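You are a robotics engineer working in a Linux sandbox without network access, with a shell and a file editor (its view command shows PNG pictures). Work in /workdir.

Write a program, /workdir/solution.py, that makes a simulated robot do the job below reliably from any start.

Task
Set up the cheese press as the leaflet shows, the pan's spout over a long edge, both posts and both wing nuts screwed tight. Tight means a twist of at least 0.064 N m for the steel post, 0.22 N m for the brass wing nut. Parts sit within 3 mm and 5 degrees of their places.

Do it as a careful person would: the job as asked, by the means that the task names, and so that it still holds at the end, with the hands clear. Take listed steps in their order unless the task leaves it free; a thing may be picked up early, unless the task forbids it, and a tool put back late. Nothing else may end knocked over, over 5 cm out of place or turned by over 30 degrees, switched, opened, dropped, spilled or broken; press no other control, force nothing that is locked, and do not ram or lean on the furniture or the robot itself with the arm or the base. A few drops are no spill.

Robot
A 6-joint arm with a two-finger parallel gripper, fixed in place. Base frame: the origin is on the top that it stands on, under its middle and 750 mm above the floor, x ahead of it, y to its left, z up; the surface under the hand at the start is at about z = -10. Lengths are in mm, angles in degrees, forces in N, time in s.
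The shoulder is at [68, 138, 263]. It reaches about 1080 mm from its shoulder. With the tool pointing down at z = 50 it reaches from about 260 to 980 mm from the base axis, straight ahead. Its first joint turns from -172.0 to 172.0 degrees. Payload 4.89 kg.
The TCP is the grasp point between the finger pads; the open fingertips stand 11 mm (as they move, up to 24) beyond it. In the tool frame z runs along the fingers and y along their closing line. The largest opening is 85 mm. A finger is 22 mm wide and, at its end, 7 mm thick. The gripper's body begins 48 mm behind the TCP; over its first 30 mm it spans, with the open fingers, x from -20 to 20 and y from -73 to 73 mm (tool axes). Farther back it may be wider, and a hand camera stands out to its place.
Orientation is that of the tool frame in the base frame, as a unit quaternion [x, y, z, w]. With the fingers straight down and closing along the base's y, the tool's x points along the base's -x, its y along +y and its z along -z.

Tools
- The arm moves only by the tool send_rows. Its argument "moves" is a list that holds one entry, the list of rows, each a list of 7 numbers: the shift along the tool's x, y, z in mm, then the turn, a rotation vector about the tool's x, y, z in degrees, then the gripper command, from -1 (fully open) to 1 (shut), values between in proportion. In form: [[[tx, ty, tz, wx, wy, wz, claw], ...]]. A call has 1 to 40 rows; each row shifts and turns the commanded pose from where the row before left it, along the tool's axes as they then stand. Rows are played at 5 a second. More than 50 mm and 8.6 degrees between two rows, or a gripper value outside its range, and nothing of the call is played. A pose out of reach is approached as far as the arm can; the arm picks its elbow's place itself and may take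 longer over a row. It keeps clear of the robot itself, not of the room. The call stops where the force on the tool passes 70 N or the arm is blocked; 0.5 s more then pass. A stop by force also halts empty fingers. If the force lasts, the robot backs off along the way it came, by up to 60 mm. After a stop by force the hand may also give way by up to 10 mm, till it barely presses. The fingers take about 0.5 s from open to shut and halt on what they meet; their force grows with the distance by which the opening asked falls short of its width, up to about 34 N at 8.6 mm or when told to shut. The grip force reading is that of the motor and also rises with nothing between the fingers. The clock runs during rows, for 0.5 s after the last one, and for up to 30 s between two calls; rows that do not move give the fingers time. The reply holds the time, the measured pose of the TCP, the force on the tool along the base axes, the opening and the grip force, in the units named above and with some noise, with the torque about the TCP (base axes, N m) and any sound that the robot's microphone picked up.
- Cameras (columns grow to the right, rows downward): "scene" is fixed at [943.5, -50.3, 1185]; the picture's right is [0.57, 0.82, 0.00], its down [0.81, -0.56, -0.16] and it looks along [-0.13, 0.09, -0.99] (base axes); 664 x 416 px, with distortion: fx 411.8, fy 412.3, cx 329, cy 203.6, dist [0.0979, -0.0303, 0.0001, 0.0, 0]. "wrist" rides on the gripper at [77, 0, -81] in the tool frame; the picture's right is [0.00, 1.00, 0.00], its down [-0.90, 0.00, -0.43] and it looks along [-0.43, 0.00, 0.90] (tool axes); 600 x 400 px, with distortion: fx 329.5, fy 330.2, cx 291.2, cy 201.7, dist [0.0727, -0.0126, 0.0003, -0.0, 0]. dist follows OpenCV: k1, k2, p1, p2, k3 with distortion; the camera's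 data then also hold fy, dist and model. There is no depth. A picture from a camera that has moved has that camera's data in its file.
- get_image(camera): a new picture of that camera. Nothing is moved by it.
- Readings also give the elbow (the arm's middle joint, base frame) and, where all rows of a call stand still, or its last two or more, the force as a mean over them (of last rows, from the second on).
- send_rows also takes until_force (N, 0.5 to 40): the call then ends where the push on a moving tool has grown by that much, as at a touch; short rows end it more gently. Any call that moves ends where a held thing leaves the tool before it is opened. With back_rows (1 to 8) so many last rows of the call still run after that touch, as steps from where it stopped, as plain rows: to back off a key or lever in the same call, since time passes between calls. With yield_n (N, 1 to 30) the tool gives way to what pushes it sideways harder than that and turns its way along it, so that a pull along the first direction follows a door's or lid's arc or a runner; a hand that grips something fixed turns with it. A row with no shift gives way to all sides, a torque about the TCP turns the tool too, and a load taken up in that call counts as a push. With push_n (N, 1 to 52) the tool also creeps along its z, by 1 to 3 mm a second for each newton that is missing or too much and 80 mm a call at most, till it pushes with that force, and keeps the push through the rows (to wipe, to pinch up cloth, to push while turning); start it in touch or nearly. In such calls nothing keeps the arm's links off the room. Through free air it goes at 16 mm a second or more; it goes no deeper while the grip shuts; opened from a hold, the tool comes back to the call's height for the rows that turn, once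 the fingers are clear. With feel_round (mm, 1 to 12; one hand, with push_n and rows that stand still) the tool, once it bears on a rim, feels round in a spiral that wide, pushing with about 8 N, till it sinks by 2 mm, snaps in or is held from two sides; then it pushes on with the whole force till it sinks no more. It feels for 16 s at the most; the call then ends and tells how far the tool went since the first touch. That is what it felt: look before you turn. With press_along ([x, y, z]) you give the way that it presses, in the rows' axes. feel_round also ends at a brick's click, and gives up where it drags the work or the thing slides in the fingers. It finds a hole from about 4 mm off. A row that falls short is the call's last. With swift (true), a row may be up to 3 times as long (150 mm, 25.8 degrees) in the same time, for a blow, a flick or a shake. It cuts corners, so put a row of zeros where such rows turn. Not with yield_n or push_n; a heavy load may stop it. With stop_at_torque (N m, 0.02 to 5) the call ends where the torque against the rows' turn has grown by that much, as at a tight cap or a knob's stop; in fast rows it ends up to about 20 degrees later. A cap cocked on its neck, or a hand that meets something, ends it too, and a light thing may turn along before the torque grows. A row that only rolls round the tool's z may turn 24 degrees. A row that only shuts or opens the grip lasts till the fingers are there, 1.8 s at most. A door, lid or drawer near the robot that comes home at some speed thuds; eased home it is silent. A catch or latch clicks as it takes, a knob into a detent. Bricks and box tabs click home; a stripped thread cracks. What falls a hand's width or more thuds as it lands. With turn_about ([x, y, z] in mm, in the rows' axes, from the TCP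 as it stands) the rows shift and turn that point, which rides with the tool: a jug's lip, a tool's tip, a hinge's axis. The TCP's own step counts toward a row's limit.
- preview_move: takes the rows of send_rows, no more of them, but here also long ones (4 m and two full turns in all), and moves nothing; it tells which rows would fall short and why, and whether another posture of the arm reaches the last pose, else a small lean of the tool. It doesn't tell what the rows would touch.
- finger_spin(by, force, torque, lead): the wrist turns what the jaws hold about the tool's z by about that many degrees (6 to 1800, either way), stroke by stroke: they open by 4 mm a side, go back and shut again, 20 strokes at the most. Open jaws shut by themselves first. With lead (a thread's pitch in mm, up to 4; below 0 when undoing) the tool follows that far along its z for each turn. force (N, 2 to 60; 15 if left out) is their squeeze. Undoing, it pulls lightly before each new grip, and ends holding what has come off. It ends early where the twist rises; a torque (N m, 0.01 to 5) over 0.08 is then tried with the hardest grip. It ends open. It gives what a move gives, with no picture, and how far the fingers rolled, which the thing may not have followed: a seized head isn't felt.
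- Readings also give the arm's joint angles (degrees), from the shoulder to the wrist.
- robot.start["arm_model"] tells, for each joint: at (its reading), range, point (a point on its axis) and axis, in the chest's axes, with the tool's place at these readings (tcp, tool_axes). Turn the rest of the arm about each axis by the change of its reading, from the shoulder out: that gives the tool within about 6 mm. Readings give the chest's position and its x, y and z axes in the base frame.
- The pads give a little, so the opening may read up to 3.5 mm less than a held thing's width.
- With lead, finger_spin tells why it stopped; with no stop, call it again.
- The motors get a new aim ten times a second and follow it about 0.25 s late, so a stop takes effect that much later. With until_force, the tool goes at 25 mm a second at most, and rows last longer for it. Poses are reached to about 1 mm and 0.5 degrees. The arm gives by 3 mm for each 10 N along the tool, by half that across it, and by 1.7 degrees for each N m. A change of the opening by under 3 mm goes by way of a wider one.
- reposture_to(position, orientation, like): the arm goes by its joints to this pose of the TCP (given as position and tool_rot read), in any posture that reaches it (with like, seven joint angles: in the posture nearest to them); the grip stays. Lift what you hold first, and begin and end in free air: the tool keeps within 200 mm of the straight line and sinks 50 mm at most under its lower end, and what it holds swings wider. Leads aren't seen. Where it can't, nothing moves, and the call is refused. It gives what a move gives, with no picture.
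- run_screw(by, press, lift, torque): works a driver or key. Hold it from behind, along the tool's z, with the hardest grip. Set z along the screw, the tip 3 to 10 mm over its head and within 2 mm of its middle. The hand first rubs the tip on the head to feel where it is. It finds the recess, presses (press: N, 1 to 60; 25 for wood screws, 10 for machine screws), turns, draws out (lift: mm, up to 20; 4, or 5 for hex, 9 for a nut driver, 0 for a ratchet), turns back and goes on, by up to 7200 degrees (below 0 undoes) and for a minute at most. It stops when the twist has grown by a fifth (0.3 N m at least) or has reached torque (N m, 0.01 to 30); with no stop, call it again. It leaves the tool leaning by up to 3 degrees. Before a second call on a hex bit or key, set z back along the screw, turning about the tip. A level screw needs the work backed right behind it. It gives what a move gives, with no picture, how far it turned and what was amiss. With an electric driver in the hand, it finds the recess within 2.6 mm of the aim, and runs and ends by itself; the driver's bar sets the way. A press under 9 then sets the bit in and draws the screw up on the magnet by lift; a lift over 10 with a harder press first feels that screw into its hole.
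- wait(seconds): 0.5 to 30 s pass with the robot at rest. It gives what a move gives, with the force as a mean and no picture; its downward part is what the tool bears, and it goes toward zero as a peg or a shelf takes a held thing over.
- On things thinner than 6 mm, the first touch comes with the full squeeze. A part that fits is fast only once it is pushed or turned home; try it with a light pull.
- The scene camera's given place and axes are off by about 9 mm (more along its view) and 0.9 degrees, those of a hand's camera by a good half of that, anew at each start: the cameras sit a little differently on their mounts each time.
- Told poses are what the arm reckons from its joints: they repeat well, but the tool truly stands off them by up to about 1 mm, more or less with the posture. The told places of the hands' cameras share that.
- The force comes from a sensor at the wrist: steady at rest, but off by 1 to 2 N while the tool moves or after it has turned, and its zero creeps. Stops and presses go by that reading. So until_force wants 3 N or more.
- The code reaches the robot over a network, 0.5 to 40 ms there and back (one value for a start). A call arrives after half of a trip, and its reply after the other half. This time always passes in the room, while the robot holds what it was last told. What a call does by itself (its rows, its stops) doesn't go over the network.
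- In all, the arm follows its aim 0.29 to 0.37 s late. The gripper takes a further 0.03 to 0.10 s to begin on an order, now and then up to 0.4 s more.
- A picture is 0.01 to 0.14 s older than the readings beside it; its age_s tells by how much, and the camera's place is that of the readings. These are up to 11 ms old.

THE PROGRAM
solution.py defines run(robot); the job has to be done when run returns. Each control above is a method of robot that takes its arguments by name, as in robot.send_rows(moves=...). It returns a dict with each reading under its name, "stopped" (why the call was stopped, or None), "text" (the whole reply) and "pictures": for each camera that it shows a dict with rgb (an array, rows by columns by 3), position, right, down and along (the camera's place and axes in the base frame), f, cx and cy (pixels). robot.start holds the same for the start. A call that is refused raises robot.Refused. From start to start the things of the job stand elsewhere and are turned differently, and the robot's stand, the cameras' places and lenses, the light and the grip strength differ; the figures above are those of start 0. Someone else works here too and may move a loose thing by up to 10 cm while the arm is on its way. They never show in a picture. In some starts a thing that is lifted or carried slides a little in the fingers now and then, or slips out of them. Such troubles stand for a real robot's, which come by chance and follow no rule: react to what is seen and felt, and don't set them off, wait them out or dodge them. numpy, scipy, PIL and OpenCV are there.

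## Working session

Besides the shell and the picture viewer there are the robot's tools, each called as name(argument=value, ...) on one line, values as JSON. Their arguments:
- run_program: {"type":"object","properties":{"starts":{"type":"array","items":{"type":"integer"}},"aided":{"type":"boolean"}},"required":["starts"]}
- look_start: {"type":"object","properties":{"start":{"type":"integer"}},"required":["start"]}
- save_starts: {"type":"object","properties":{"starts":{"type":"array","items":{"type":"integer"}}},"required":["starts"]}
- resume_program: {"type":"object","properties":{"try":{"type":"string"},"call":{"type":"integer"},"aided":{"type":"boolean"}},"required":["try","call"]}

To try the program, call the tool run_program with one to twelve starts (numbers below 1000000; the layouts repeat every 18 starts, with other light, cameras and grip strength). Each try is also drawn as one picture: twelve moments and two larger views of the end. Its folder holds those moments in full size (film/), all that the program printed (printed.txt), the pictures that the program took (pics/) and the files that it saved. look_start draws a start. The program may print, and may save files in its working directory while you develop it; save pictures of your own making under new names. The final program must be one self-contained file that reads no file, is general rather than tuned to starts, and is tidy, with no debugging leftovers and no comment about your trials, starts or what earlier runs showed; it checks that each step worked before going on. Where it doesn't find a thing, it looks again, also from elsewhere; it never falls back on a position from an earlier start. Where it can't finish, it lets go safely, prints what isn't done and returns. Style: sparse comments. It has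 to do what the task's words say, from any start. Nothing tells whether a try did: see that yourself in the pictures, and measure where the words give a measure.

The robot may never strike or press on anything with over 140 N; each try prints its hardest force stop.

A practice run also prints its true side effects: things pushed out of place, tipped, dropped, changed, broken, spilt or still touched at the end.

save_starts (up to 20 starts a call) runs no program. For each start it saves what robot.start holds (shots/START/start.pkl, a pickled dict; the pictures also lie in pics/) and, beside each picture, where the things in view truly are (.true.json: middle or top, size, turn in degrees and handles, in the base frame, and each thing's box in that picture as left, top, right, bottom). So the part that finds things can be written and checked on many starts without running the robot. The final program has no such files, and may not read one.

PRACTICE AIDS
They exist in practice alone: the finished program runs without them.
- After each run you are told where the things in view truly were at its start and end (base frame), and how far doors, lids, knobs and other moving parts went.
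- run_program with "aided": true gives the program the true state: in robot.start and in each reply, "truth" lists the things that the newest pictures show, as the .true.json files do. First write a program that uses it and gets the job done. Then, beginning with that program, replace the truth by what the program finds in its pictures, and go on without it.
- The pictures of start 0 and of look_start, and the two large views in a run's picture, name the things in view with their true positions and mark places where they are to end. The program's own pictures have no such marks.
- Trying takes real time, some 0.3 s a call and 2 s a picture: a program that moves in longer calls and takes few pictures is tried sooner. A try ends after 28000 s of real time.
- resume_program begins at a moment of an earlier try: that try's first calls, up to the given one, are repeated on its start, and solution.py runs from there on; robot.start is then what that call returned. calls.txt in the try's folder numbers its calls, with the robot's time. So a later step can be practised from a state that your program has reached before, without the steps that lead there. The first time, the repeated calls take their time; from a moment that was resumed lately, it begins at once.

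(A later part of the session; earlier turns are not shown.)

```bash
cd /workdir && cat src/f_job.py
```

```text
# ---------------------------------------------------------------- the job

Grip = namedtuple('Grip', 'cost hold')
HOVER, NUT_SEAT, NUT_PITCH, POST_PITCH, WING_PLAY = 55.0, 165.5, 1.5, 1.25, 30.0
POST_TWIST, NUT_TWIST, POST_THREAD = 0.085, 0.32, 1470.0
PECKS = [(0.0, 0.0)] + [(r * cos(a), r * sin(a)) for r, step in ((1.4, 60), (2.7, 30)) for a in range(0, 360, step)]


class Job(Bench):
    def __init__(self, robot):
        super().__init__(robot)
        self.fitted = {}
        self.studs = {side: np.array([side * POST_SPAN, 0.0]) for side in (-1, 1)}
        self.rib_heading = self.origin = self.leaflet_home = None
        self.tight = False

    # -- planning

    def seat(self, kind, side):
        left, right = self.studs[-1], self.studs[1]
        if side:
            spot = shift(*self.studs[side])
        elif kind in ('bar', 'yoke'):
            spot = shift(*(left + right) / 2) @ turn(Z * atan(*(right - left)[::-1]))
        elif kind in ('mold', 'follower', 'pusher'):
            below = self.fitted[list(PARTS)[list(PARTS).index(kind) - 1], 0]
            spot = shift(*0.7 * apply(inverse(self.bed.pose), below.middle)[:2])
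        else:
            spot = np.eye(4)
        return self.bed.pose @ spot @ shift(z=BED_TOP + PARTS[kind].seat)

    def strain(self, tools, cloud, gape=None):
        """How awkward the poses are for the arm; infinite if it cannot take them freely."""
        gap = 30.0
        for tool in tools:
            gap = min(gap, self.kinematics.clearance(tool, PALM, cloud, self.table + BOARD))
            if gape and gap > 8:
                gap = min(gap, self.kinematics.clearance(tool, finger_boxes(gape), cloud, self.table) + 6)
            if gap <= (8 if gape else 5):
                return np.inf
        postures = [self.kinematics.posture(tool) for tool in tools]
        return max(0, (24 if gape else 12) - gap) + max(0, 32 - min(p.bend for p in postures)) / 2 + abs(postures[0].roll) / 60

    def best_spin(self, kind, side, held, cloud):
        """The turn about its axis in which a held part goes in most easily, and the strain of that."""
        part, options = PARTS[kind], []
        for spin in (0, 180) if kind in ('pan', 'bar', 'yoke') else range(0, 360, 30):
            tool = self.seat(kind, side) @ turn(Z * spin) @ inverse(held)
            strain = self.strain([tool, nudged(tool, Z * (part.mouth - part.seat + 25))], cloud)
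            options.append((strain + 4 * abs(tool[:3, 0] @ self.bed.pose[:3, 0]), spin))
        return min(options)

    def grips(self, thing, cloud):
        """The best way to take the part for each lean of the hand, as tool poses in the part's frame."""
        part, found = thing.part, []
        raised = thing.pose[2, 3] - self.table > BOARD + 4
        low = part.low if raised else max(part.low, 1.0)
        spins = (0, -14, 14, -63, 63, -117, 117) if thing.kind == 'pan' else range(0, 360, part.period or 15)
        if thing.kind == 'washer' and raised:
            spins = [self.rib_heading - heading(thing.pose) + a + b for a in (0, 180) for b in (-22, -11, 0, 11, 22)]
        for pitch in range(-42, 43, 7):
            drop, slope = part.grip[2] - low, abs(sin(pitch))
            inset = min(11, 0.5 * drop / (slope + 1e-9))
            contact = np.array([-np.sign(pitch) * (11 - inset), 0, fingertip(part.width) - (drop - inset * slope) / cos(pitch)])
            options = []
            for spin, flip in product(spins, (0, 180) if part.grip[1] else (0,)):
                hold = turn(Z * spin) @ shift(*part.grip) @ downward(flip, pitch) @ shift(*-contact)
                tool = thing.pose @ hold
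                strain = self.strain([tool, tool @ shift(z=-HOVER), nudged(tool, Z * 30)], cloud, part.gape)
                options.append(Grip(strain + abs(pitch) / 3 + 3 * bool(pitch), hold))
            found.append(min(options, key=lambda grip: grip.cost))
        return [grip for grip in found if grip.cost < np.inf]

    def choose(self, kind, side):
        options = []
        for thing in self.loose(kind):
            cloud = self.cloud(thing)
            options += [(grip.cost + self.best_spin(kind, side, inverse(grip.hold), cloud)[0], thing, grip.hold)
                        for grip in self.grips(thing, cloud)]
        cost, thing, hold = min(options, key=lambda option: option[0], default=(np.inf, None, None))
        if cost == np.inf:
            raise Trouble('there is no way to grip it')
        return thing, hold

    # -- the leaflet's stand

    def free_place_for_leaflet(self):
        """The nearest place at which the stand leaves the arm room to reach every part."""
        def beads(links):
            return np.array([[*(p + t * (q - p)), r] for p, q, r in links for t in np.linspace(0, 1, 14)])
        choices = [[self.kinematics.posture(t.pose @ grip.hold) for grip in grips if grip.cost < min(g.cost for g in grips) + 8]
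                   for t in self.things if t.part for grips in [self.grips(t, self.cloud(t, self.leaflet))] if grips]
        azimuths = [postures[0].azimuth for postures in choices]
        reaches = [[beads(posture.links) for posture in postures] for postures in choices]
        reaches += [[beads([self.kinematics.shoulder(a) for a in np.arange(min(azimuths) - 10, max(azimuths) + 5, 3)])]]
        options = []
        for x, y, yaw in product(range(-40, 41, 10), range(-40, 41, 10), range(-24, 25, 4)):
            if np.hypot(x, y) < 43:
                pose = nudged(self.leaflet.pose, [x, y, 0], Z * yaw)
                card, back = self.leaflet.shape.solids[0], inverse(pose)
                gap = min(max((card.distance(apply(back, b[:, :3])) - b[:, 3]).min() for b in ways) for ways in reaches)
                bother = np.hypot(x, y) / 10 + abs(yaw) / 5 + 15 * any((x, y, yaw))
                options.append((max(0, 30 - gap) + bother, pose))
        return min(options, key=lambda option: option[0])[1]

    def move_leaflet(self, goal):
        arm, leaflet = self.arm, self.leaflet
        arm.grip(85)
        views = [self.look(apply(leaflet.pose, [0, 0, 150]), 480, [heading(leaflet.pose) + yaw], 10) for yaw in (30, 90)]
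        found = self.slabs(views[-1], 'leaflet', heading(leaflet.pose) + np.arange(-30, 31, 3), leaflet.middle, 120)
        best = best_of(fit(views, leaflet.shape, nudged(pose, Z * (self.table - pose[2, 3])), spread=(9, 9, 0, 0, 0, 3))
                       for pose in [leaflet.pose] + [s.pose for s in found[:3]])
        if best.score < 0.45:
            raise Trouble('the leaflet is not where it was')
        leaflet.pose = best.pose
        holds = [CARD @ shift(y=306 + fingertip(3) - 30) @ turn(X * 90) @ turn(Z * flip) for flip in (0, 180)]
        hold = min(holds, key=lambda h: self.strain([leaflet.pose @ h, goal @ h], self.cloud(leaflet)))
        arm.grip(50)
        self.go(leaflet.pose @ hold @ shift(z=-HOVER))
        try:
            if arm.probe(leaflet.pose @ hold, 6, 5):
                raise Trouble('the fingers met the leaflet')
            if not arm.take(3):
                raise Trouble('the fingers missed the leaflet')
            arm.follow([nudged(arm.tool, Z * 9), nudged(goal @ hold, Z * 9)], 5, 2.5)
            leaflet.pose = goal
            arm.probe(goal @ hold, 5)
        finally:
            arm.grip(50)
            arm.follow([arm.tool @ shift(z=-HOVER)], 15)

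    def make_room(self):
        goal = self.free_place_for_leaflet()
        if not np.allclose(goal, self.leaflet.pose):
            home = self.leaflet.pose
            with suppress(Trouble):
                self.retry('moving the leaflet aside', lambda: self.move_leaflet(goal), 2)
                self.leaflet_home = home

    # -- taking and fitting a part

    def pick(self, kind, side):
        arm, part = self.arm, PARTS[kind]
        thing, hold = self.choose(kind, side)
        self.origin = thing.pose
        arm.grip(part.gape)
        yaw = self.kinematics.unwound(thing.pose @ hold)[5]
        views = [self.look(thing.middle, 170 + 1.3 * thing.shape.radius, [yaw - 90, yaw + 90], -5)]
        self.pinpoint(thing, views)
        self.go(thing.pose @ hold @ shift(z=-HOVER))
        self.pinpoint(thing, views + [arm.wrist_view()])
        self.origin, tool = thing.pose, thing.pose @ hold
        if arm.probe(tool @ shift(z=-6), 7, 5) or (arm.probe(tool, 7, 3) and apart(arm.tool, tool) > 2):
            raise Trouble('the fingers met something')
        off = shift(*(inverse(arm.tool) @ tool)[:3, 3] * [1, 0, 1]) @ turn(Y * rotation_between(arm.tool, tool))
        if not arm.take(part.width):
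            raise Trouble('the fingers did not close on it')
        self.load, self.held = thing, off @ inverse(hold)
        arm.follow([nudged(arm.tool, Z * 30)], 8)

    def height_over(self, seat):
        return (self.arm.tool @ self.held - seat)[2, 3]

    def lower(self, seat, height, force, step):
        """Shifts the load toward a height over its seat; tells whether it met something."""
        tool = self.arm.tool
        return self.arm.probe(nudged(tool, (seat - tool @ self.held)[:3, 3] + Z * height), force, step)

    def enter(self, seat):
        """From over its mouth, brings the load down to the seat; tells whether it got there."""
        part = self.load.part
        depth = part.mouth - part.seat
        # A push on one end would tip the bars, so springs and washers are let go just short of them.
        end = max(1.0, 1.5 - part.low) if self.load.kind in ('spring', 'washer') else -7.0
        for gap in (7, 4.5, 2):
            if self.height_over(seat) > depth + gap + 1 and self.lower(seat, depth + gap, 4, 2):
                return False
        met = self.lower(seat, max(end, depth - 6), 3, 1)
        for force in (4, 6, 9):
            left = self.height_over(seat)
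            if left > depth - 3 or left < (2 if met else end + 1):
                break
            if left > 16 and not self.lower(seat, max(end, 0) + 5, force, 4):
                left = 5
            met = self.lower(seat, end, force, 1)
        return self.height_over(seat) < min(max(end, 0) + 4, depth - 3)

    def place(self, side):
        arm, kind, part = self.arm, self.load.kind, self.load.part
        depth = part.mouth - part.seat
        spin = turn(Z * self.best_spin(kind, side, self.held, self.cloud())[1])

        def over(gap):
            return nudged(self.seat(kind, side) @ spin @ inverse(self.held), Z * (depth + gap))

        def sight(trust):
            view = arm.wrist_view()
            self.track_load(view, trust)
            return self.track_bed([view])
        for _ in range(3):
            self.go(over(30))
            if not sight(0.06):
                break
        for count in (1, 7, 19, 19):
            arm.probe(over(10), 5, 5)
            heights = []
            for x, y in PECKS[:count]:
                seat = self.seat(kind, side) @ shift(x, y)
                if self.enter(seat):
                    return
                heights.append(self.height_over(seat))
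                arm.follow([nudged(arm.tool, Z * (max(depth - heights[-1], 0) + 4))], 5)
            if min(heights) > depth + 2:
                self.held = inverse(arm.tool) @ nudged(arm.tool @ self.held, Z * (depth - min(heights)))
            arm.follow([over(18)], 6, hold=1)
            sight(0.01)
        raise Trouble('it would not go in')

    def release(self):
        thing = self.load
        thing.pose, self.load = upright(self.arm.tool @ self.held), None
        self.arm.grip(thing.part.width + 10)
        return thing

    def withdraw(self):
        """Straight up, until the fingers are above what stands between them."""
        tool = self.arm.tool
        near = [p[2] for p in self.cloud() if abs(p[0] - tool[0, 3]) < 40 and abs(p[1] - tool[1, 3]) < 40]
        rise = max(near, default=self.table + 30) + 50 - tool[2, 3]
        if rise > 1:
            self.arm.follow([self.arm.raised(tool, tool[2, 3] + rise, 0)], 15)

    def inspect(self, thing, side):
        """Checks in pictures from two sides that the part sits in its place."""
        kind, across = thing.kind, heading(self.bed.pose) - 90
        self.arm.grip(85)
        views = [self.look(thing.middle, 190 + 1.2 * thing.shape.radius, [across + yaw], -5) for yaw in (-40, 40)]
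        self.track_bed(views)
        seat = self.seat(kind, side) @ shift(z=-5 * (kind == 'post'))
        start = shift(*seat[:3, 3]) @ turn(Z * heading(thing.pose))
        seen = fit(views, thing.shape, start, self.neighbours(thing), (2, 2, 2, 0, 0, 3 * bool(thing.part.period)))
        askew = abs(wrap(heading(seen.pose) - heading(seat), 180)) if kind in ('pan', 'bar', 'yoke') else 0
        if seen.score < 0.6 * thing.part.clear or apart(seen.pose, seat, 2) > 2.8 or askew > 4:
            thing.pose = seen.pose
            raise Trouble('it does not sit in its place')
        thing.pose = nudged(seen.pose, Z * (seat[2, 3] - seen.pose[2, 3]))
        if kind == 'post':
            self.studs[side] = apply(inverse(self.bed.pose), thing.middle)[:2]

    def install(self, kind, side):
        if not self.loose(kind):
            self.arm.grip(85)
            self.hunt([self.origin[:3, 3] + step for step in (0 * X, 60 * X, -60 * X)], 380, thorough=True)
        if not self.loose(kind):
            self.survey(thorough=True)
        if not self.loose(kind):
            raise Trouble('it was not found')
        self.pick(kind, side)
        self.place(side)
        thing = self.release()
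        if kind == 'post':
            self.screw_post(thing, side)
        self.withdraw()
        self.inspect(thing, side)
        thing.fitted, self.fitted[kind, side] = True, thing

    # -- screwing

    def wrench_foot(self, post):
        """Twists the post by its thick foot, on which a weak grip slips less."""
        arm, cloud = self.arm, self.cloud()
        tools = [shift(*post.pose[:3, 3] + Z * 21) @ downward(yaw, -38) @ shift(z=12 - fingertip(20)) for yaw in range(0, 360, 15)]
        tool = min(tools, key=lambda t: self.strain([t, nudged(t, 0 * Z, Z * -36), nudged(t, Z * 200)], cloud, 40))
        arm.grip(40)
        self.withdraw()
        self.go(nudged(tool, Z * 200))
        if arm.probe(tool, 7, 5):
            raise Trouble('the fingers met something')
        arm.settle(tool)
        return arm.holds_twist(POST_TWIST, post.pose[:3, 3])

    def screw_post(self, post, side):
        arm, angle = self.arm, POST_THREAD
        for _ in range(3):
            post.pose = self.seat('post', side) @ shift(z=-post.part.seat)
            axis = apply(post.pose, Z * (post.part.low + 3 + fingertip(post.part.width)))
            tool = shift(*axis) @ downward(self.kinematics.unwound(arm.tool)[5])
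            if apart(arm.tool, tool) > 50:
                self.withdraw()
                self.go(nudged(tool, Z * HOVER))
            arm.follow([tool], 5, 3)
            arm.settle(tool)
            while angle > 5:
                arm.roll(-angle - 50, 23)
                if not arm.take(post.part.width):
                    raise Trouble('the fingers did not close on it')
                angle -= arm.roll(angle, 20, POST_PITCH)
                arm.grip(22)
            arm.roll(min(0, 100 - arm.reply['joint angles'][-1]), 23)
            if arm.holds_twist(POST_TWIST, arm.tool[:3, 3]) or self.wrench_foot(post):
                return
            angle = 600
        raise Trouble('it did not screw tight')

    def screw_nut(self, side, angle=None):
        """Turns a wing nut on by the angle, or else until it is tight."""
        arm, nut = self.arm, self.fitted['nut', side]

        def on_hub(flip):
            axis = self.seat('nut', side)[:2, 3]
            return shift(*axis, nut.pose[2, 3] + 2.5 + fingertip(nut.part.width)) @ downward(heading(nut.pose) + flip)

        def wound_back():
            return min((on_hub(0), on_hub(180)), key=lambda tool: abs(self.kinematics.posture(tool).roll + 75))
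        arm.grip(58)
        self.go(nudged(wound_back(), Z * 45))
        self.track_bed([arm.wrist_view()])
        self.go(nudged(wound_back(), Z * 40))
        if arm.probe(wound_back(), 7, 5):
            raise Trouble('the fingers met something')
        arm.settle(wound_back())
        done = False
        while not done:
            arm.roll(self.kinematics.posture(wound_back()).roll - self.kinematics.posture(arm.tool).roll, 23)
            if apart(arm.tool, wound_back()) > 1.3:
                arm.settle(wound_back())
            height = nut.pose[2, 3] - self.table - BED_TOP - NUT_SEAT
            idle = arm.idle_twist() if angle is None else 0.0
            # With a light squeeze the wings can spread the fingers, which softens the stop.
            arm.grip(nut.part.width - 2.5)
            if abs(arm.opening - nut.part.width) > 1.4:
                raise Trouble('the fingers did not close on the nut')
            if height < -4:
                raise Trouble('the nut does not come tight')
            if angle is None:
                turned, done = arm.turn_until(NUT_TWIST, idle, 180, NUT_PITCH)
            else:
                turned = arm.roll(min(angle, 180), 22.5 if height > 2.5 else 8, NUT_PITCH, stop_at_torque=0.2)
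                angle -= turned
                done = angle < 10 or bool(arm.reply['stopped'])
            if done and (angle is None or arm.reply['stopped']):
                turned -= WING_PLAY
            nut.pose = nudged(nut.pose, -Z * NUT_PITCH * turned / 360, -Z * turned)
            arm.grip(58)
        self.withdraw()

    def tighten_nuts(self):
        """Both nuts are run down before either is tightened, so that the bars stay level."""
        for side in (-1, 1):
            height = self.fitted['nut', side].pose[2, 3] - self.table - BED_TOP - NUT_SEAT
            if height > 0.6:
                self.screw_nut(side, (height - 0.3) / NUT_PITCH * 360)
        for side in (1, -1, 1):
            self.screw_nut(side)
        self.tight = True

    # -- the whole

    def put_back(self):
        """Sets the load down where it came from; a post, which came off a peg, goes on the bed."""
        arm = self.arm
        spot = self.bed.pose @ shift(z=BED_TOP) if self.load.kind == 'post' else self.origin
        if norm(arm.tool[:2, 3] - self.bed.pose[:2, 3]) < 140:
            clear = self.table + BED_TOP + self.load.part.mouth + 30 - (arm.tool @ self.held)[2, 3]
            arm.follow([nudged(arm.tool, Z * max(clear, 0))], 8)
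        self.go(nudged(shift(*spot[:3, 3]) @ turn(Z * heading(self.origin)) @ inverse(self.held), Z * 35))
        self.lower(spot, -10, 4, 2)
        self.release()

    def let_go(self):
        """Leaves the hand empty and clear of things."""
        if self.load and self.arm.held_width:
            with suppress(Dropped):
                self.put_back()
        if self.load:
            self.things.remove(self.load)
            self.load = None
        self.arm.grip(min(85, max(self.arm.width, self.arm.opening + 10)))
        self.withdraw()

    def retry(self, name, step, tries):
        for _ in range(tries):
            try:
                return step()
            except Trouble as trouble:
                print(f'{name}: {trouble}')
                self.let_go()
                if 'press' in str(trouble) or 'bed' in str(trouble):
                    self.track_bed([self.look(self.bed.middle, 450)])
        raise Trouble(f'{name} failed')

    def assemble(self):
        self.arm.follow([self.arm.raised(self.arm.tool, max(self.arm.tool[2, 3], 340), 0)], hold=1)
        calibrate_roughly([self.arm.wrist_view()])
        self.measure_bed()
        self.survey()
        if self.missing():
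            self.survey(thorough=True)
        if self.missing():
            raise Trouble('not found: ' + ', '.join(self.missing()))
        self.unexplored, self.rib_heading = 30.0, heading(self.loose('bar')[0].pose)
        if self.leaflet:
            self.make_room()
        for kind, part in PARTS.items():
            for side in part.sides:
                self.retry(f'fitting the {kind}', lambda: self.install(kind, side), 6)
        self.retry('tightening the nuts', self.tighten_nuts, 3)
        if self.leaflet_home is not None:
            self.retry('putting the leaflet back', lambda: self.move_leaflet(self.leaflet_home), 2)
        self.arm.grip(85)
        self.look(self.bed.middle, 480)

    def undone(self):
        parts = [kind for kind, part in PARTS.items() for side in part.sides if (kind, side) not in self.fitted]
        return parts + ['tightening the nuts'] * (not self.tight)


def run(robot):
    job = Job(robot)
    try:
        job.assemble()
    except (Trouble, robot.Refused) as trouble:
        print(f'Stopped: {trouble}')
        with suppress(Trouble, robot.Refused):
            job.let_go()
    print('Not done: ' + ', '.join(job.undone()) if job.undone() else 'The press is set up and tight.')
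```

```bash
cd /workdir && cat src/e_bench.py
```

```text
# ---------------------------------------------------------------- where things are

# In the leaflet's order. period: of its looks about z; rests: heights over the table at which it may
# stand; clear: the least score of a sighting; seat, mouth: its underside over the bed when in place
# and where it can first catch; grip: the spot between the pads; low: the fingers' lowest point.
Part = namedtuple('Part', 'sides period rests clear seat mouth grip low width gape')
PARTS = {
    'post': Part((-1, 1), 0, (8, 0), 0.42, 5, 13, (0, 0, 168), 151, 9.5, 30),
    'pan': Part((0,), 360, (8, 0), 0.40, 0, 8, (0, 63.2, 14), 6.5, 4.5, 20),
    'mold': Part((0,), 0, (8, 0), 0.48, 4, 10, (0, 48.5, 63), 52, 4.2, 20),
    'follower': Part((0,), 0, (8, 0), 0.48, 46, 74, (0, 0, 25), 13, 25.8, 44),
    'pusher': Part((0,), 0, (8, 0), 0.50, 56, 80, (0, 0, 35), 22, 47.6, 66),
    'bar': Part((0,), 180, (16, 8, 0), 0.62, 101, 185, (-18, 0, 9), 1.5, 36, 50),
    'spring': Part((-1, 1), 0, (8, 0), 0.44, 117, 185, (0, 0, 19), 7, 20.2, 36),
    'yoke': Part((0,), 180, (16, 8, 0), 0.52, 149, 185, (-18, 0, 6), -4, 30, 46),
    'washer': Part((-1, 1), 0, (15, 8, 0), 0.56, 161, 185, (0, 0, 2.5), -4.5, 25.8, 42),
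    'nut': Part((-1, 1), 180, (8, 0), 0.48, 174.5, 185, (0, 0, 7), 1.5, 18.7, 36),
}
SEARCH_ORDER = 'pan', 'mold', 'follower', 'pusher', 'bar', 'yoke', 'washer', 'nut', 'post', 'spring'
BARS = 'bar', 'yoke'
GAZE = unit(np.array([0, -0.1, 1]))


class Thing:
    def __init__(self, kind, pose):
        self.kind, self.pose, self.shape, self.part = kind, pose, SHAPES[kind], PARTS.get(kind)
        self.fitted = False

    @property
    def middle(self):
        return apply(self.pose, self.shape.middle)

    def overlaps(self, other):
        def inside(a, b):
            local = apply(inverse(b.pose), a.middle)
            if b.part and not b.part.period:
                return norm(local[:2]) < b.shape.bounds.high[0] + 6 and -6 < local[2] < b.shape.height + 6
            return b.shape.bounds.distance(local) < 7
        return inside(self, other) or inside(other, self)


class Bench:
    """Keeps track of the things on the table and moves the hand among them."""

    def __init__(self, robot):
        self.arm = Arm(robot)
        self.kinematics = self.arm.kinematics
        self.things, self.bed, self.leaflet = [], None, None
        self.table, self.unexplored = 0.0, 270.0
        self.load, self.held = None, None

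    def loose(self, kind):
        return [thing for thing in self.things if thing.kind == kind and not thing.fitted]

    def missing(self):
        return [kind for kind in SEARCH_ORDER if sum(t.kind == kind for t in self.things) < len(PARTS[kind].sides)]

    def cloud(self, *left_out):
        skins = [apply(t.pose, t.shape.skin) for t in self.things if t is not self.load and t not in left_out]
        return np.vstack([np.zeros((0, 3))] + skins)

    def neighbours(self, thing):
        return [(t.shape, t.pose) for t in self.things
                if t is not thing and t.part and norm(t.middle - thing.middle) < t.shape.radius + thing.shape.radius + 40]

    def go(self, goal, needed=True):
        boxes = PALM + finger_boxes(self.arm.opening)
        if self.load:
            bounds = self.load.shape.bounds
            boxes = boxes + [Box(*zip(bounds.low - [3, 3, 14], bounds.high + 3), self.held)]
        way = self.arm.route(goal, boxes, self.cloud(), self.table + BOARD)
        if way:
            self.arm.follow(way, 26 if self.load else 42, hold=1)
        elif needed:
            raise Trouble('there is no free way for the arm')
        return bool(way)

    def look(self, target, distance, yaws=None, pitch=15):
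        """A picture of the target from the free pose that comes nearest to what is asked."""
        now, options = self.kinematics.unwound(self.arm.tool)[5], []
        for yaw, tip, scale in product(range(0, 360, 15), range(-35, 46, 10), (1, 1.2, 1.5, 0.85)):
            tool = downward(yaw, tip)
            tool = nudged(tool, target - apply(tool @ MOUNT, GAZE * distance * scale))
            posture = self.kinematics.posture(tool)
            if posture and posture.bend > 22 and tool[2, 3] > self.table + self.unexplored + 30:
                askew = min(abs(wrap(yaw - wanted)) for wanted in yaws) if yaws else 0
                winding = abs(posture.azimuth - posture.roll - now)
                options.append((askew / 2 + abs(tip - pitch) + winding / 15 + 70 * abs(scale - 1), tool))
        cloud, boxes = self.cloud(), PALM + finger_boxes(self.arm.opening)
        free = (tool for _, tool in sorted(options, key=lambda option: option[0])
                if self.kinematics.clearance(tool, boxes, cloud, self.table) > 22)
        for tool in islice(free, 8):
            if self.go(tool, needed=False):
                return self.arm.wrist_view()
        raise Trouble('there is no place to look from')

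    def views_of(self, targets, distance):
        for target in targets:
            with suppress(Trouble):
                yield self.look(target, distance), target

    def candidates(self, view, kind, centre, span, levels, yaws=None):
        shape, period = SHAPES[kind], PARTS[kind].period
        if yaws is None or not period:
            yaws = np.arange(0, period or 1, np.clip(400 / shape.radius, 3, 15))
        stances = [[shift(z=level) @ turn(Z * yaw) for yaw in yaws] for level in levels]
        return [pose for same in stances for pose in search(view, shape, same, centre, span, 3 if span < 50 else 16)]

    def scan(self, view, centre, span, thorough=False):
        """Adds the missing parts that the picture shows."""
        for kind in self.missing():
            part, shape = PARTS[kind], SHAPES[kind]
            levels = [self.table + rest for rest in (part.rests if thorough else part.rests[:1])]
            sightings = [fit([view], shape, pose, spread=(5, 5, 0, 0, 0, 5 * bool(part.period)))
                         for pose in self.candidates(view, kind, centre, span, levels)]
            for sighting in sorted(sightings, key=lambda s: -s.score):
                thing = Thing(kind, sighting.pose)
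                if (sighting.score > part.clear + 0.04 and sighting.seen > 0.75 and kind in self.missing()
                        and not any(thing.overlaps(other) for other in self.things)
                        and (kind != 'pan' or self.aim_spout(thing, [view]))):
                    self.things.append(thing)

    def aim_spout(self, pan, views):
        bearing = spout_bearing(views, pan.pose)
        if bearing is not None and abs(bearing) > 10:
            pan.pose = best_of(fit(views, pan.shape, pan.pose @ turn(Z * (bearing + extra)), spread=(2, 2, 0, 0, 0, 3))
                               for extra in (-6, -3, 0, 3, 6)).pose
        return bearing is not None

    def hunt(self, targets, distance, thorough=False):
        for view, target in self.views_of(targets, distance):
            self.scan(view, target, 0.6 * distance, thorough)
            if not self.missing():
                return

    def pinpoint(self, thing, views):
        """Sharpens a loose part's pose from close pictures; forgets the part if they don't show it."""
        part, others = thing.part, self.neighbours(thing)
        levels = sorted((self.table + rest for rest in part.rests), key=lambda z: abs(z - thing.pose[2, 3]))
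        yaws = heading(thing.pose) + np.array([-1, 0, 1]) * 400 / thing.shape.radius
        starts = self.candidates(views[-1], thing.kind, thing.middle, 16, levels if views[1:] else levels[:1], yaws)
        found = [fit(views, thing.shape, pose, others, (5, 5, 0, 0, 0, 5 * bool(part.period)), (7, 5, 4, 3, 3, 2, 2))
                 for pose in starts + [nudged(thing.pose, Z * (levels[0] - thing.pose[2, 3]))]]
        best = max(found, key=lambda s: s.score + 0.03 * np.isclose(s.pose[2, 3], levels[0]))
        if best.score < part.clear - 0.1 or best.seen < 0.4:
            self.things.remove(thing)
            raise Trouble('it is not where it was')
        thing.pose = best.pose if part.period else shift(*best.pose[:3, 3]) @ turn(Z * heading(thing.pose))
        if thing.kind == 'pan' and self.aim_spout(thing, views) and not np.allclose(thing.pose, best.pose):
            raise Trouble('its spout points another way')

    def slabs(self, view, kind, yaws, centre, span):
        """Sightings of the bed or the leaflet, best first."""
        shape = SHAPES[kind]
        poses = search(view, shape, [shift(z=self.table) @ turn(Z * yaw) for yaw in yaws], centre, span, 12)
        found = [fit([view], shape, pose, (), (15, 15, 12, 0, 0, 5), (8, 6, 5, 4, 3, 2, 2)) for pose in poses]
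        found = [s._replace(score=s.score * (1 + paleness(view, shape, s.pose)) / 2) for s in found if s.seen > 0.55]
        return sorted(found, key=lambda s: -s.score)

    def find_bed(self):
        def guesses():
            for _ in range(2):
                for sighting in self.slabs(self.arm.scene_view(), 'bed', range(0, 180, 3), 600 * X, 560)[:2]:
                    yield sighting.pose[:3, 3]
            for reach, angle in product((700, 450), (0, 30, -30, 60, -60)):
                yield reach * np.array([cos(angle), sin(angle), 0])
        for view, target in self.views_of(guesses(), 450):
            for sighting in self.slabs(view, 'bed', range(0, 180, 3), target, 220)[:1]:
                if sighting.score > 0.5:
                    facing = sighting.pose[:3, 1] @ sighting.pose[:3, 3] > 0
                    return sighting.pose @ turn(Z * 180 * facing), view
        raise Trouble('the bed was not found')

    def find_leaflet(self):
        """Looks for the leaflet's stand on the robot's side of the bed, where the arm could meet it."""
        yaws = heading(self.bed.pose) + np.arange(-75, 76, 3)
        for along in (0, 220, -220):
            with suppress(Trouble):
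                target = apply(self.bed.pose, [along, 320, 130])
                views = [self.look(target, 520, [heading(self.bed.pose) + 90], 10)]
                for sighting in self.slabs(views[0], 'leaflet', yaws, target, 300)[:1]:
                    if sighting.score > 0.42:
                        ray = apply(sighting.pose, SHAPES['leaflet'].middle) - views[0].eye
                        pose = nudged(sighting.pose, ray * (self.table - sighting.pose[2, 3]) / ray[2])
                        self.leaflet = Thing('leaflet', pose)
                        self.things.append(self.leaflet)
                        return

    def measure_bed(self):
        """Finds the bed and, from pictures of it, the table's height and the hand camera's mount."""
        for _ in range(3):
            pose, view = self.find_bed()
            self.bed, self.table = Thing('bed', pose), pose[2, 3]
            if not self.leaflet:
                self.find_leaflet()
            across = heading(pose) - 90
            views = [view] + [self.look(self.bed.middle, 400, [across + yaw]) for yaw in (110, 0, -110)]
            calibrate_roughly(views)
            pose = calibrate(views, fit(views, self.bed.shape, pose, spread=(9, 9, 9, 0, 0, 3)).pose)
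            if judge(views, self.bed.shape, pose).score > 0.45:
                self.bed.pose, self.table = pose, pose[2, 3]
                self.things.append(self.bed)
                return
        raise Trouble('the bed could not be measured')

    def survey(self, thorough=False):
        spots = [(320, -30), (-330, -30), (400, 40), (-430, -30), (250, 80), (-250, 80), (0, 130), (0, -150),
                 (600, 0), (-650, 0), (400, 280), (-400, 280)]
        self.hunt([apply(self.bed.pose, [x, y, 30]) for x, y in spots], 420, thorough)

    def track_bed(self, views):
        """Follows the bed, and all that is on it, if it has been moved; tells whether it has."""
        bed, others = self.bed, self.neighbours(self.bed)
        best = fit(views, bed.shape, bed.pose, others, (1, 1, 0, 0, 0, 0.5))
        if best.seen < 0.12:
            for thing in self.things:
                if thing.fitted and fit(views, thing.shape, thing.pose, self.neighbours(thing), [1] * 6).score > 0.35:
                    return False
            raise Trouble('the press is not in view')
        if best.score < 0.45:
            stances = [shift(z=self.table) @ turn(Z * (heading(bed.pose) + yaw)) for yaw in range(-45, 46, 3)]
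            found = [fit(views, bed.shape, pose, others, (5, 5, 0, 0, 0, 3))
                     for pose in search(views[-1], bed.shape, stances, bed.middle, 130, 8)]
            best = best_of([best] + [s for s in found if s.score > best.score + 0.15 and s.seen > 0.2])
        if best.score < 0.25:
            raise Trouble('the bed is not where it was')
        corners = bed.shape.bounds.corners
        if norm(apply(best.pose, corners) - apply(bed.pose, corners)).max() < 1.3:
            return False
        self.move_press(best.pose)
        return True

    def move_press(self, pose):
        change = pose @ inverse(self.bed.pose)
        for thing in self.things:
            if thing.fitted or thing is self.bed:
                thing.pose = change @ thing.pose

    def track_load(self, view, trust):
        """Measures how the held part sits between the fingers, where it can slide and tip."""
        kind, shape, tool = self.load.kind, self.load.shape, view.carrier
        pivot = tool @ shift(*apply(self.held, self.load.part.grip))
        local = inverse(pivot) @ tool @ self.held

        def tried(slide, tip, spread, reaches):
            pose = fit([view], shape, nudged(pivot, -Z * slide) @ turn(Y * tip) @ local, (), spread, reaches, pivot).pose
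            seen = judge([view], shape, pose, (), 0.2 if kind == 'post' else 1)
            return seen._replace(score=seen.score - min(0.1, 0.015 * norm(rotation_between(tool @ self.held, pose))))
        best = tried(0, 0, (0.2, 0.3, 0.2, 0.3, 0.1, 0.2), (4, 3, 2, 2))
        tips = range(-24, 25, 4) if kind in BARS else (0, -2, 2, -5, 5) if kind == 'post' else (0, -7, 7, -14, 14)
        slid = best_of(tried(slide, tip, (0.3, 0.3, 1, 0.3, 0.6 if tip else 0.1, 0.2), (8, 6, 4, 3, 2, 2))
                       for slide, tip in product(np.arange(-3, min(shape.height, 36), 2.5), tips))
        if slid.score > best.score + trust:
            best = slid
        self.load.pose, self.held = best.pose, inverse(tool) @ best.pose
```

```bash
cd /workdir && cat src/d_hand.py src/c_arm.py dev/log.py dev/full.py
```

```text
# ---------------------------------------------------------------- motion

class Dropped(Trouble):
    """The fingers have lost what they held."""


class Arm:
    def __init__(self, robot):
        self.robot, self.reply = robot, robot.start
        self.kinematics = Kinematics(robot.start)
        self.camera = Camera(MOUNT)
        self.width = 85.0
        self.held_width = None

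    @property
    def tool(self):
        pose = shift(*self.reply['position'])
        pose[:3, :3] = Rotation.from_quat(self.reply['tool_rot']).as_matrix()
        return pose

    @property
    def opening(self):
        return self.reply['opening']

    def call(self, control, **arguments):
        self.reply = getattr(self.robot, control)(**arguments)
        return self.reply

    def play(self, poses, hold=0, **options):
        """Runs through the poses; tells whether the run was cut short."""
        claw = float(np.clip(1 - 2 * self.width / 85, -1, 1))
        rows = [[*map(float, (inverse(a) @ b)[:3, 3]), *map(float, rotation_between(a, b)), claw]
                for a, b in zip([self.tool, *poses], poses)] + [[0.0] * 6 + [claw]] * hold
        for first in range(0, len(rows), 40):
            self.call('send_rows', moves=[rows[first:first + 40]], **options)
            cut = bool(self.reply['stopped']) or 'out of reach' in self.reply['text']
            if self.held_width and self.opening < 0.4 * self.held_width:
                self.held_width = None
                raise Dropped('it left the fingers')
            if cut:
                return True
        return False

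    def follow(self, waypoints, step=40.0, angle=8.0, hold=0):
        poses = []
        for a, b in zip([self.tool, *waypoints], waypoints):
            poses += self.kinematics.between(a, b, step, angle, ease=True)
        if self.play(poses, hold):
            raise Trouble(f"the arm was held up: {self.reply['stopped'] or 'out of reach'}")

    def settle(self, goal):
        for _ in range(2):
            if apart(self.tool, goal, 2) > 0.35 or apart(self.tool, goal) > 1 or norm(rotation_between(self.tool, goal)) > 0.5:
                self.probe(goal, 8, 4)

    def probe(self, goal, force, step=1.0):
        """Moves toward the goal until the tool meets something; tells whether it did."""
        return self.play(self.kinematics.between(self.tool, goal, step, 3), until_force=force)

    def grip(self, width):
        self.held_width = None
        if width != self.width or abs(self.opening - width) > 3:
            self.width = width
            self.play([], 1)

    def take(self, width):
        """Shuts the fingers; tells whether they hold something of about that width."""
        self.grip(0)
        if abs(self.opening - width) < min(3, 0.6 * width):
            self.held_width = width
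        return bool(self.held_width)

    def twist(self, axis=None):
        """The torque that resists a clockwise turn about an upright axis, by default that through the TCP."""
        reply = self.call('wait', seconds=0.5)
        lever = np.zeros(3) if axis is None else self.tool[:3, 3] - axis
        return reply['torque'][2] + np.cross(lever, reply['contact_force'])[2]

    def idle_twist(self, axis=None):
        """The same with nothing held. The sensor is off after a long turn, so a short one comes first."""
        self.roll(0.5, 1)
        return (self.twist(axis) + self.twist(axis)) / 2

    def roll(self, angle, step, lead=0.0, **options):
        """Turns about the tool's axis, within the last joint's range; tells how far."""
        before = self.reply['joint angles'][-1]
        angle = np.clip(before + angle, 2 - ROLL_RANGE, ROLL_RANGE - 2) - before
        parts = np.linspace(0, angle, int(abs(angle) / step) + 2)[1:]
        self.play([self.tool @ shift(z=lead * part / 360) @ turn(Z * part) for part in parts], **options)
        return self.reply['joint angles'][-1] - before

    def turn_until(self, torque, idle, limit, lead):
        """Screws what is held until it resists with the torque; tells how far it turned and whether it does."""
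        turned, twist = 0.0, 0.0
        for count in range(40):
            if twist >= torque or turned > limit - 3 or self.reply['joint angles'][-1] > ROLL_RANGE - 5:
                break
            if count % 5 == 0 and twist < 0.5 * torque:
                turned += self.roll(limit - turned, 3, lead, stop_at_torque=0.7 * torque)
            else:
                turned += self.roll(0.3 + 2.5 * (torque - twist), 3, lead)
            twist = self.twist() - idle
        return turned, twist >= torque

    def holds_twist(self, torque, axis):
        """Grips the upright rod between the fingers and tells whether it withstands the torque."""
        around = shift(*axis) @ turn(Z * -2.5) @ shift(*-axis)
        gape, idle, held = self.width, self.idle_twist(axis), False
        self.grip(0)
        for _ in range(14):
            self.play([around @ self.tool])
            held = self.twist(axis) - idle >= torque
            if held or norm(np.array(self.reply['contact_force'])) > 11:
                break
        self.grip(gape)
        return held

    def wrist_view(self):
        picture = self.robot.get_image(camera='wrist')['pictures']['wrist']
        tool = told_pose(picture) @ inverse(MOUNT)
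        tool[:3, 3] = self.reply['position']
        return View(picture, tool, self.camera, finger_boxes(self.opening))

    def scene_view(self):
        picture = self.robot.get_image(camera='scene')['pictures']['scene']
        return View(picture, told_pose(picture), Camera(np.eye(4)))

    def raised(self, pose, z, pull):
        """The pose at another height, drawn in toward the base by pull or as far as reach needs."""
        inward = unit((self.kinematics.origin - pose[:3, 3]) * [1, 1, 0])
        for extra in range(0, 300, 10):
            out = nudged(pose, inward * (pull + extra) + Z * (z - pose[2, 3]))
            posture = self.kinematics.posture(out)
            if posture and posture.bend > 18:
                return out
        return nudged(pose, Z * (z - pose[2, 3]))

    def route(self, goal, boxes, cloud, floor, margin=14.0):
        """Waypoints up, across and down to the goal, as low as leaves the margin; None if there are none."""
        start = self.tool

        def gap(pose):
            return self.kinematics.clearance(pose, boxes, cloud, floor)

        def hang(pose):
            return pose[2, 3] - min(apply(pose, box.corners)[:, 2].min() for box in boxes)

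        ends = [(end, min(gap(end), margin) - 1) for end in (start, goal)]

        def clear(a, b):
            poses = self.kinematics.between(a, b, 14, 7)
            return all(gap(pose) >= min(margin, *(max(least, -8) + 0.05 * apart(pose, end, 2) for end, least in ends))
                       for pose in poses[::4] + poses[2::4] + poses[1::2])

        lowest = max(start[2, 3], goal[2, 3])
        if apart(start, goal, 2) > 90:
            lowest = max(lowest, floor + 85 + max(hang(start), hang(goal)))
        elif clear(start, goal):
            return [goal]
        for rise, pull in sorted(product((0, 25, 50, 80, 120, 170, 230), (0, 70, 150)), key=sum):
            a, b = (self.raised(end, lowest + rise, pull * (norm(end[:2, 3]) > 600)) for end in (start, goal))
            if clear(a, b) and clear(start, a) and clear(b, goal):
                return [p for p, end in ((a, start), (b, goal)) if apart(p, end) > 2] + [goal]
        return None


# ---------------------------------------------------------------- reach and clearance

Posture = namedtuple('Posture', 'azimuth bend roll links')
ROLL_RANGE = 170.0


class Kinematics:
    """The arm in its elbow-up posture, with its links as capsules."""

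    def __init__(self, start):
        model = start['arm_model']
        points = np.array(model['point']) + start['chest position']
        side = np.array(model['axis'][1])
        flat = points - np.outer(points @ side, side)
        self.origin = points[0]
        self.offsets = (points[[1, 4, 5]] - points[0]) @ side
        self.upper, self.fore = norm(flat[3] - flat[1]), norm(flat[4] - flat[3])
        self.wrist = abs((points[6] - points[5]) @ model['axis'][5])
        self.hand = (np.add(model['tcp'], start['chest position']) - points[5]) @ model['axis'][6]

    def shoulder(self, azimuth):
        return self.origin, self.origin + (self.offsets[0] + 20) * np.array([-sin(azimuth), cos(azimuth), 0]), 60

    def posture(self, tool):
        knuckle = tool[:3, 3] - self.hand * tool[:3, 2] - self.origin
        radial = knuckle[:2] @ knuckle[:2] - self.offsets[2] ** 2
        if radial < 200 ** 2:
            return None
        azimuth = atan(knuckle[1], knuckle[0]) - atan(self.offsets[2], np.sqrt(radial))
        out, side = np.array([[cos(azimuth), sin(azimuth), 0], [-sin(azimuth), cos(azimuth), 0]])
        if abs(side @ tool[:3, 2]) > sin(65):
            return None
        wrist = knuckle - self.offsets[2] * side - self.wrist * unit(Z * (out @ tool[:3, 2]) - out * tool[2, 2])
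        fold = (wrist @ wrist - self.upper ** 2 - self.fore ** 2) / (2 * self.upper * self.fore)
        if not cos(160) < fold < cos(12):
            return None
        bend = np.degrees(np.arccos(fold))
        rise = atan(wrist[2], wrist @ out) + atan(self.fore * sin(bend), self.upper + self.fore * cos(bend))
        elbow = self.upper * (out * cos(rise) + Z * sin(rise))
        a, b, c = np.outer(self.offsets, side)
        links = [(a, elbow + a, 50), (elbow + 25 * side, elbow + a + 10 * side, 55),
                 (elbow + b, wrist + b, 38), (wrist - 15 * side, wrist + c, 40), (wrist + c, knuckle, 42),
                 (knuckle - 20 * tool[:3, 2], knuckle + 90 * tool[:3, 2], 40)]
        roll = atan(side @ tool[:3, 0], side @ tool[:3, 1])
        links = [(p + self.origin, q + self.origin, r) for p, q, r in links]
        return Posture(azimuth, bend, roll, [(*self.shoulder(azimuth)[:2], 48)] + links)

    def clearance(self, tool, boxes, cloud, floor):
        """The least gap that arm and hand leave to the cloud; far below zero if out of reach."""
        posture = self.posture(tool)
        if posture is None or abs(posture.roll) > ROLL_RANGE:
            return -999.0
        gap = min(apply(tool, box.corners)[:, 2].min() for box in PALM) - floor
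        if not len(cloud):
            return gap
        top = cloud[:, 2].max()
        for p, q, radius in posture.links:
            low = min(p[2], q[2]) - radius
            gap = min(gap, low - floor)
            if low - 40 < top:
                near = cloud[cloud[:, 2] > low - 40] - p
                along = (near @ (q - p) / ((q - p) @ (q - p))).clip(0, 1)
                gap = min(gap, norm(near - along[:, None] * (q - p)).min() - radius)
        local = (cloud - tool[:3, 3]) @ tool[:3, :3]
        corners = np.vstack([box.corners for box in boxes])
        local = local[((local > corners.min(0) - 30) & (local < corners.max(0) + 30)).all(1)]
        return min([gap, 30.0] + [box.distance(local).min() for box in boxes if len(local)])

    def unwound(self, tool):
        """The tool's lean as a rotation vector, and its yaw as the last joint has to wind it."""
        bow = swing(-Z, tool[:3, 2])
        yaw = heading(turn(-bow) @ tool) + 180
        posture = self.posture(tool)
        about = posture.azimuth - posture.roll if posture else 0.0
        return np.array([*tool[:3, 3], *bow[:2], about + wrap(yaw - about)])

    def between(self, start, end, step, angle, ease=False):
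        a, b = self.unwound(start), self.unwound(end)
        count = int(np.ceil(max(norm(b[:3] - a[:3]) / step, (norm(b[3:5] - a[3:5]) + abs(b[5] - a[5])) / angle, 0.1)))
        pace = np.ones(count)
        if ease and count > 1:
            pace = np.array([0.3, 0.7, *pace[2:], 0.7, 0.3])
        states = a + np.cumsum(pace)[:, None] / pace.sum() * (b - a)
        return [shift(*s[:3]) @ turn([s[3], s[4], 0]) @ downward(s[5]) for s in states]


import pickle, time, os, json
np.set_printoptions(precision=1, suppress=True, linewidth=200)
NAMES = {'marble press bed': 'bed', 'drip pan': 'pan', 'cheese mold': 'mold', 'follower disc': 'follower', 'pusher block': 'pusher',
         'maple press bar': 'bar', 'coil spring': 'spring', 'walnut yoke': 'yoke', 'brass washer': 'washer', 'steel post': 'post',
         'brass wing nut': 'nut', 'cheese press leaflet': 'leaflet'}
STD = {'text', 'truth', 'pictures', 'position', 'tool_rot', 'contact_force', 'torque', 'opening', 'finger_force', 'joint angles', 'elbow',
       'chest position', 'chest axes', 'time_s', "joints allow a turn about the tool's z of", 'mean force'}


class Logged:
    def __init__(self, robot):
        self.r, self.start, self.Refused, self.last = robot, robot.start, robot.Refused, robot.start
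        self.n = 0
        self.f = open('log.txt', 'w')
        self.truth = robot.start.get('truth', [])
        self.job = None
        pickle.dump(robot.start, open('start.pkl', 'wb'))

    def say(self, *a):
        print(*a, file=self.f, flush=True)

    def __getattr__(self, name):
        def call(**kw):
            import sys
            out = getattr(self.r, name)(**kw)
            self.n += 1
            fr, st = sys._getframe(1), []
            while fr and fr.f_code.co_name != 'run':
                st.append(fr.f_code.co_name); fr = fr.f_back
            st = [s for s in st if s not in ('call', 'play', 'wrist_view', 'wrapped')][:3]
            if name == 'get_image':
                self.truth = out.get('truth', [])
                o = dict(out, last={k: v for k, v in self.last.items() if k not in ('pictures', 'truth')}, stack=st)
                j = self.job
                if j:
                    o['state'] = j.dev_state()
                o['pictures'] = {c: dict(p, rgb=cv2.imencode('.png', p['rgb'])[1]) for c, p in out['pictures'].items()}
                pickle.dump(o, open(f'p{self.n:04d}.pkl', 'wb'))
                self.say(self.n, 'PIC', kw['camera'], '<'.join(st))
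            else:
                self.last = out
                ex = ' '.join(f'{k[:40]}={str(v)[:70]}' for k, v in out.items() if k not in STD and v is not None and not k.startswith('stopped in'))
                self.say(self.n, out.get('time_s'), '<'.join(st), *[f'{k}={v}' for k, v in kw.items() if k != 'moves'],
                         str([out.get('position'), 'F', out.get('mean force', out.get('contact_force')), 'tz', out['torque'][2], 'o', out['opening'], 'j6', out['joint angles'][6]]).replace(', ', ' ').replace("'", '')[1:-1], ex)
            return out
        return call


def run(robot):
    import traceback
    robot = Logged(robot)
    job = Job(robot)
    robot.job = job
    job.dev_state = lambda: dict(things=[(t.kind, t.pose.copy(), t.fitted) for t in job.things], mount=job.arm.camera.mount.copy(), table=job.table,
                                 held=job.held, load=job.load.kind if job.load else None)
    g = globals()
    t0 = time.process_time()

    def true_of(kind, pose):
        c = []
        for t in robot.truth:
            if NAMES.get(t['name']) == kind:
                P = shift(*t['centre'][:2], t['foot_top_z'][0]) @ turn(Z * t['yaw'])
                c.append((P @ shift(0, 11.5 * (kind == 'pan')), t['tilt']))
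        if not c:
            return ''
        P, tl = min(c, key=lambda a: apart(a[0], pose))
        return f'ERR {pose[:3, 3] - P[:3, 3]} yaw {wrap(heading(pose) - heading(P), 180):.1f} tilt {tl}'

    last = {}

    def spy(name):
        f = g[name]
        def wrapped(*a, **k):
            r = f(*a, **k)
            last.setdefault(name, []).append(r)
            return r
        g[name] = wrapped
    spy('fit'); spy('judge'); spy('best_of')

    def hook(name, after):
        f = getattr(job, name)
        def wrapped(*a, **k):
            last.clear()
            before = dict(held=job.held, bed=job.bed.pose if job.bed else None, things=list(job.things))
            r = None
            try:
                r = f(*a, **k)
                return r
            finally:
                try:
                    robot.say('  ##', name, after(r, before, *a), f'cpu {time.process_time() - t0:.0f}')
                except Exception as e:
                    robot.say('  ##', name, 'hook failed', repr(e))
        setattr(job, name, wrapped)
    sc = lambda s: f'{s.score:.2f}/{s.seen:.2f}'
    hook('pinpoint', lambda r, b, t, v: f"{t.kind} {sc(max(last['fit'], key=lambda s: s.score))} {t.pose[:3, 3]} {true_of(t.kind, t.pose)}")
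    hook('lower', lambda r, b, seat, h, *a: f"{r} to {h} {(job.arm.tool @ job.held - seat)[:3, 3]} tilt {tilt(job.arm.tool @ job.held):.1f}")
    hook('scan', lambda r, b, *a: [f'{t.kind} {t.pose[:3, 3]} {true_of(t.kind, t.pose)[:24]}' for t in job.things if t not in b['things']])
    hook('slabs', lambda r, b, v, k, *a: f"{k} {[sc(s) for s in r[:3]]} {r[0].pose[:3, 3]} {heading(r[0].pose):.1f} {true_of(k, r[0].pose)}")
    hook('measure_bed', lambda r, b: f"{job.bed.pose[:3, 3]} {true_of('bed', job.bed.pose)} mount {(inverse(MOUNT) @ job.arm.camera.mount)[:3, 3]}")
    hook('track_bed', lambda r, b, v: f"{r} {sc(last['fit'][0])} d {(last['fit'][0].pose - b['bed'])[:2, 3]} {heading(last['fit'][0].pose) - heading(b['bed']):.2f} {true_of('bed', job.bed.pose)}")
    hook('track_load', lambda r, b, v, tr: f"{job.load.kind} {sc(last['judge'][1])} slid {sc(last['best_of'][-1])} d {(job.held - b['held'])[:3, 3]} {rotation_between(inverse(job.held), inverse(b['held']))} {true_of(job.load.kind, job.load.pose)}")
    hook('inspect', lambda r, b, t, s: f"{t.kind} {sc(last['fit'][-1])} off {(last['fit'][-1].pose - job.bed.pose @ shift(s * 95, 0, 25 + t.part.seat))[:3, 3]} {true_of(t.kind, t.pose)}")
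    hook('choose', lambda r, b, k, s: f"{k} {s} at {r[0].pose[:3, 3]} lean {lean(r[0].pose @ r[1]):.0f} {np.array(job.kinematics.posture(r[0].pose @ r[1])[:3])}")
    hook('enter', lambda r, b, seat: f"{r} {(job.arm.tool @ job.held - seat)[:3, 3]}")
    hook('free_place_for_leaflet', lambda r, b: f"{(r - job.leaflet.pose)[:2, 3]} {heading(r) - heading(job.leaflet.pose):.0f}")
    import builtins
    g['print'] = lambda *a, **k: builtins.print(*a, **k) if 'file' in k else (builtins.print(f'[{robot.n}]', *a), robot.say('  !!', *a))
    try:
        job.assemble()
    except (Trouble, robot.Refused) as trouble:
        print(f'Stopped: {trouble}')
    except Exception:
        print(traceback.format_exc()[-900:])
    print('Not done: ' + ', '.join(job.undone()) if job.undone() else 'done', f'cpu {time.process_time() - t0:.0f}')
```

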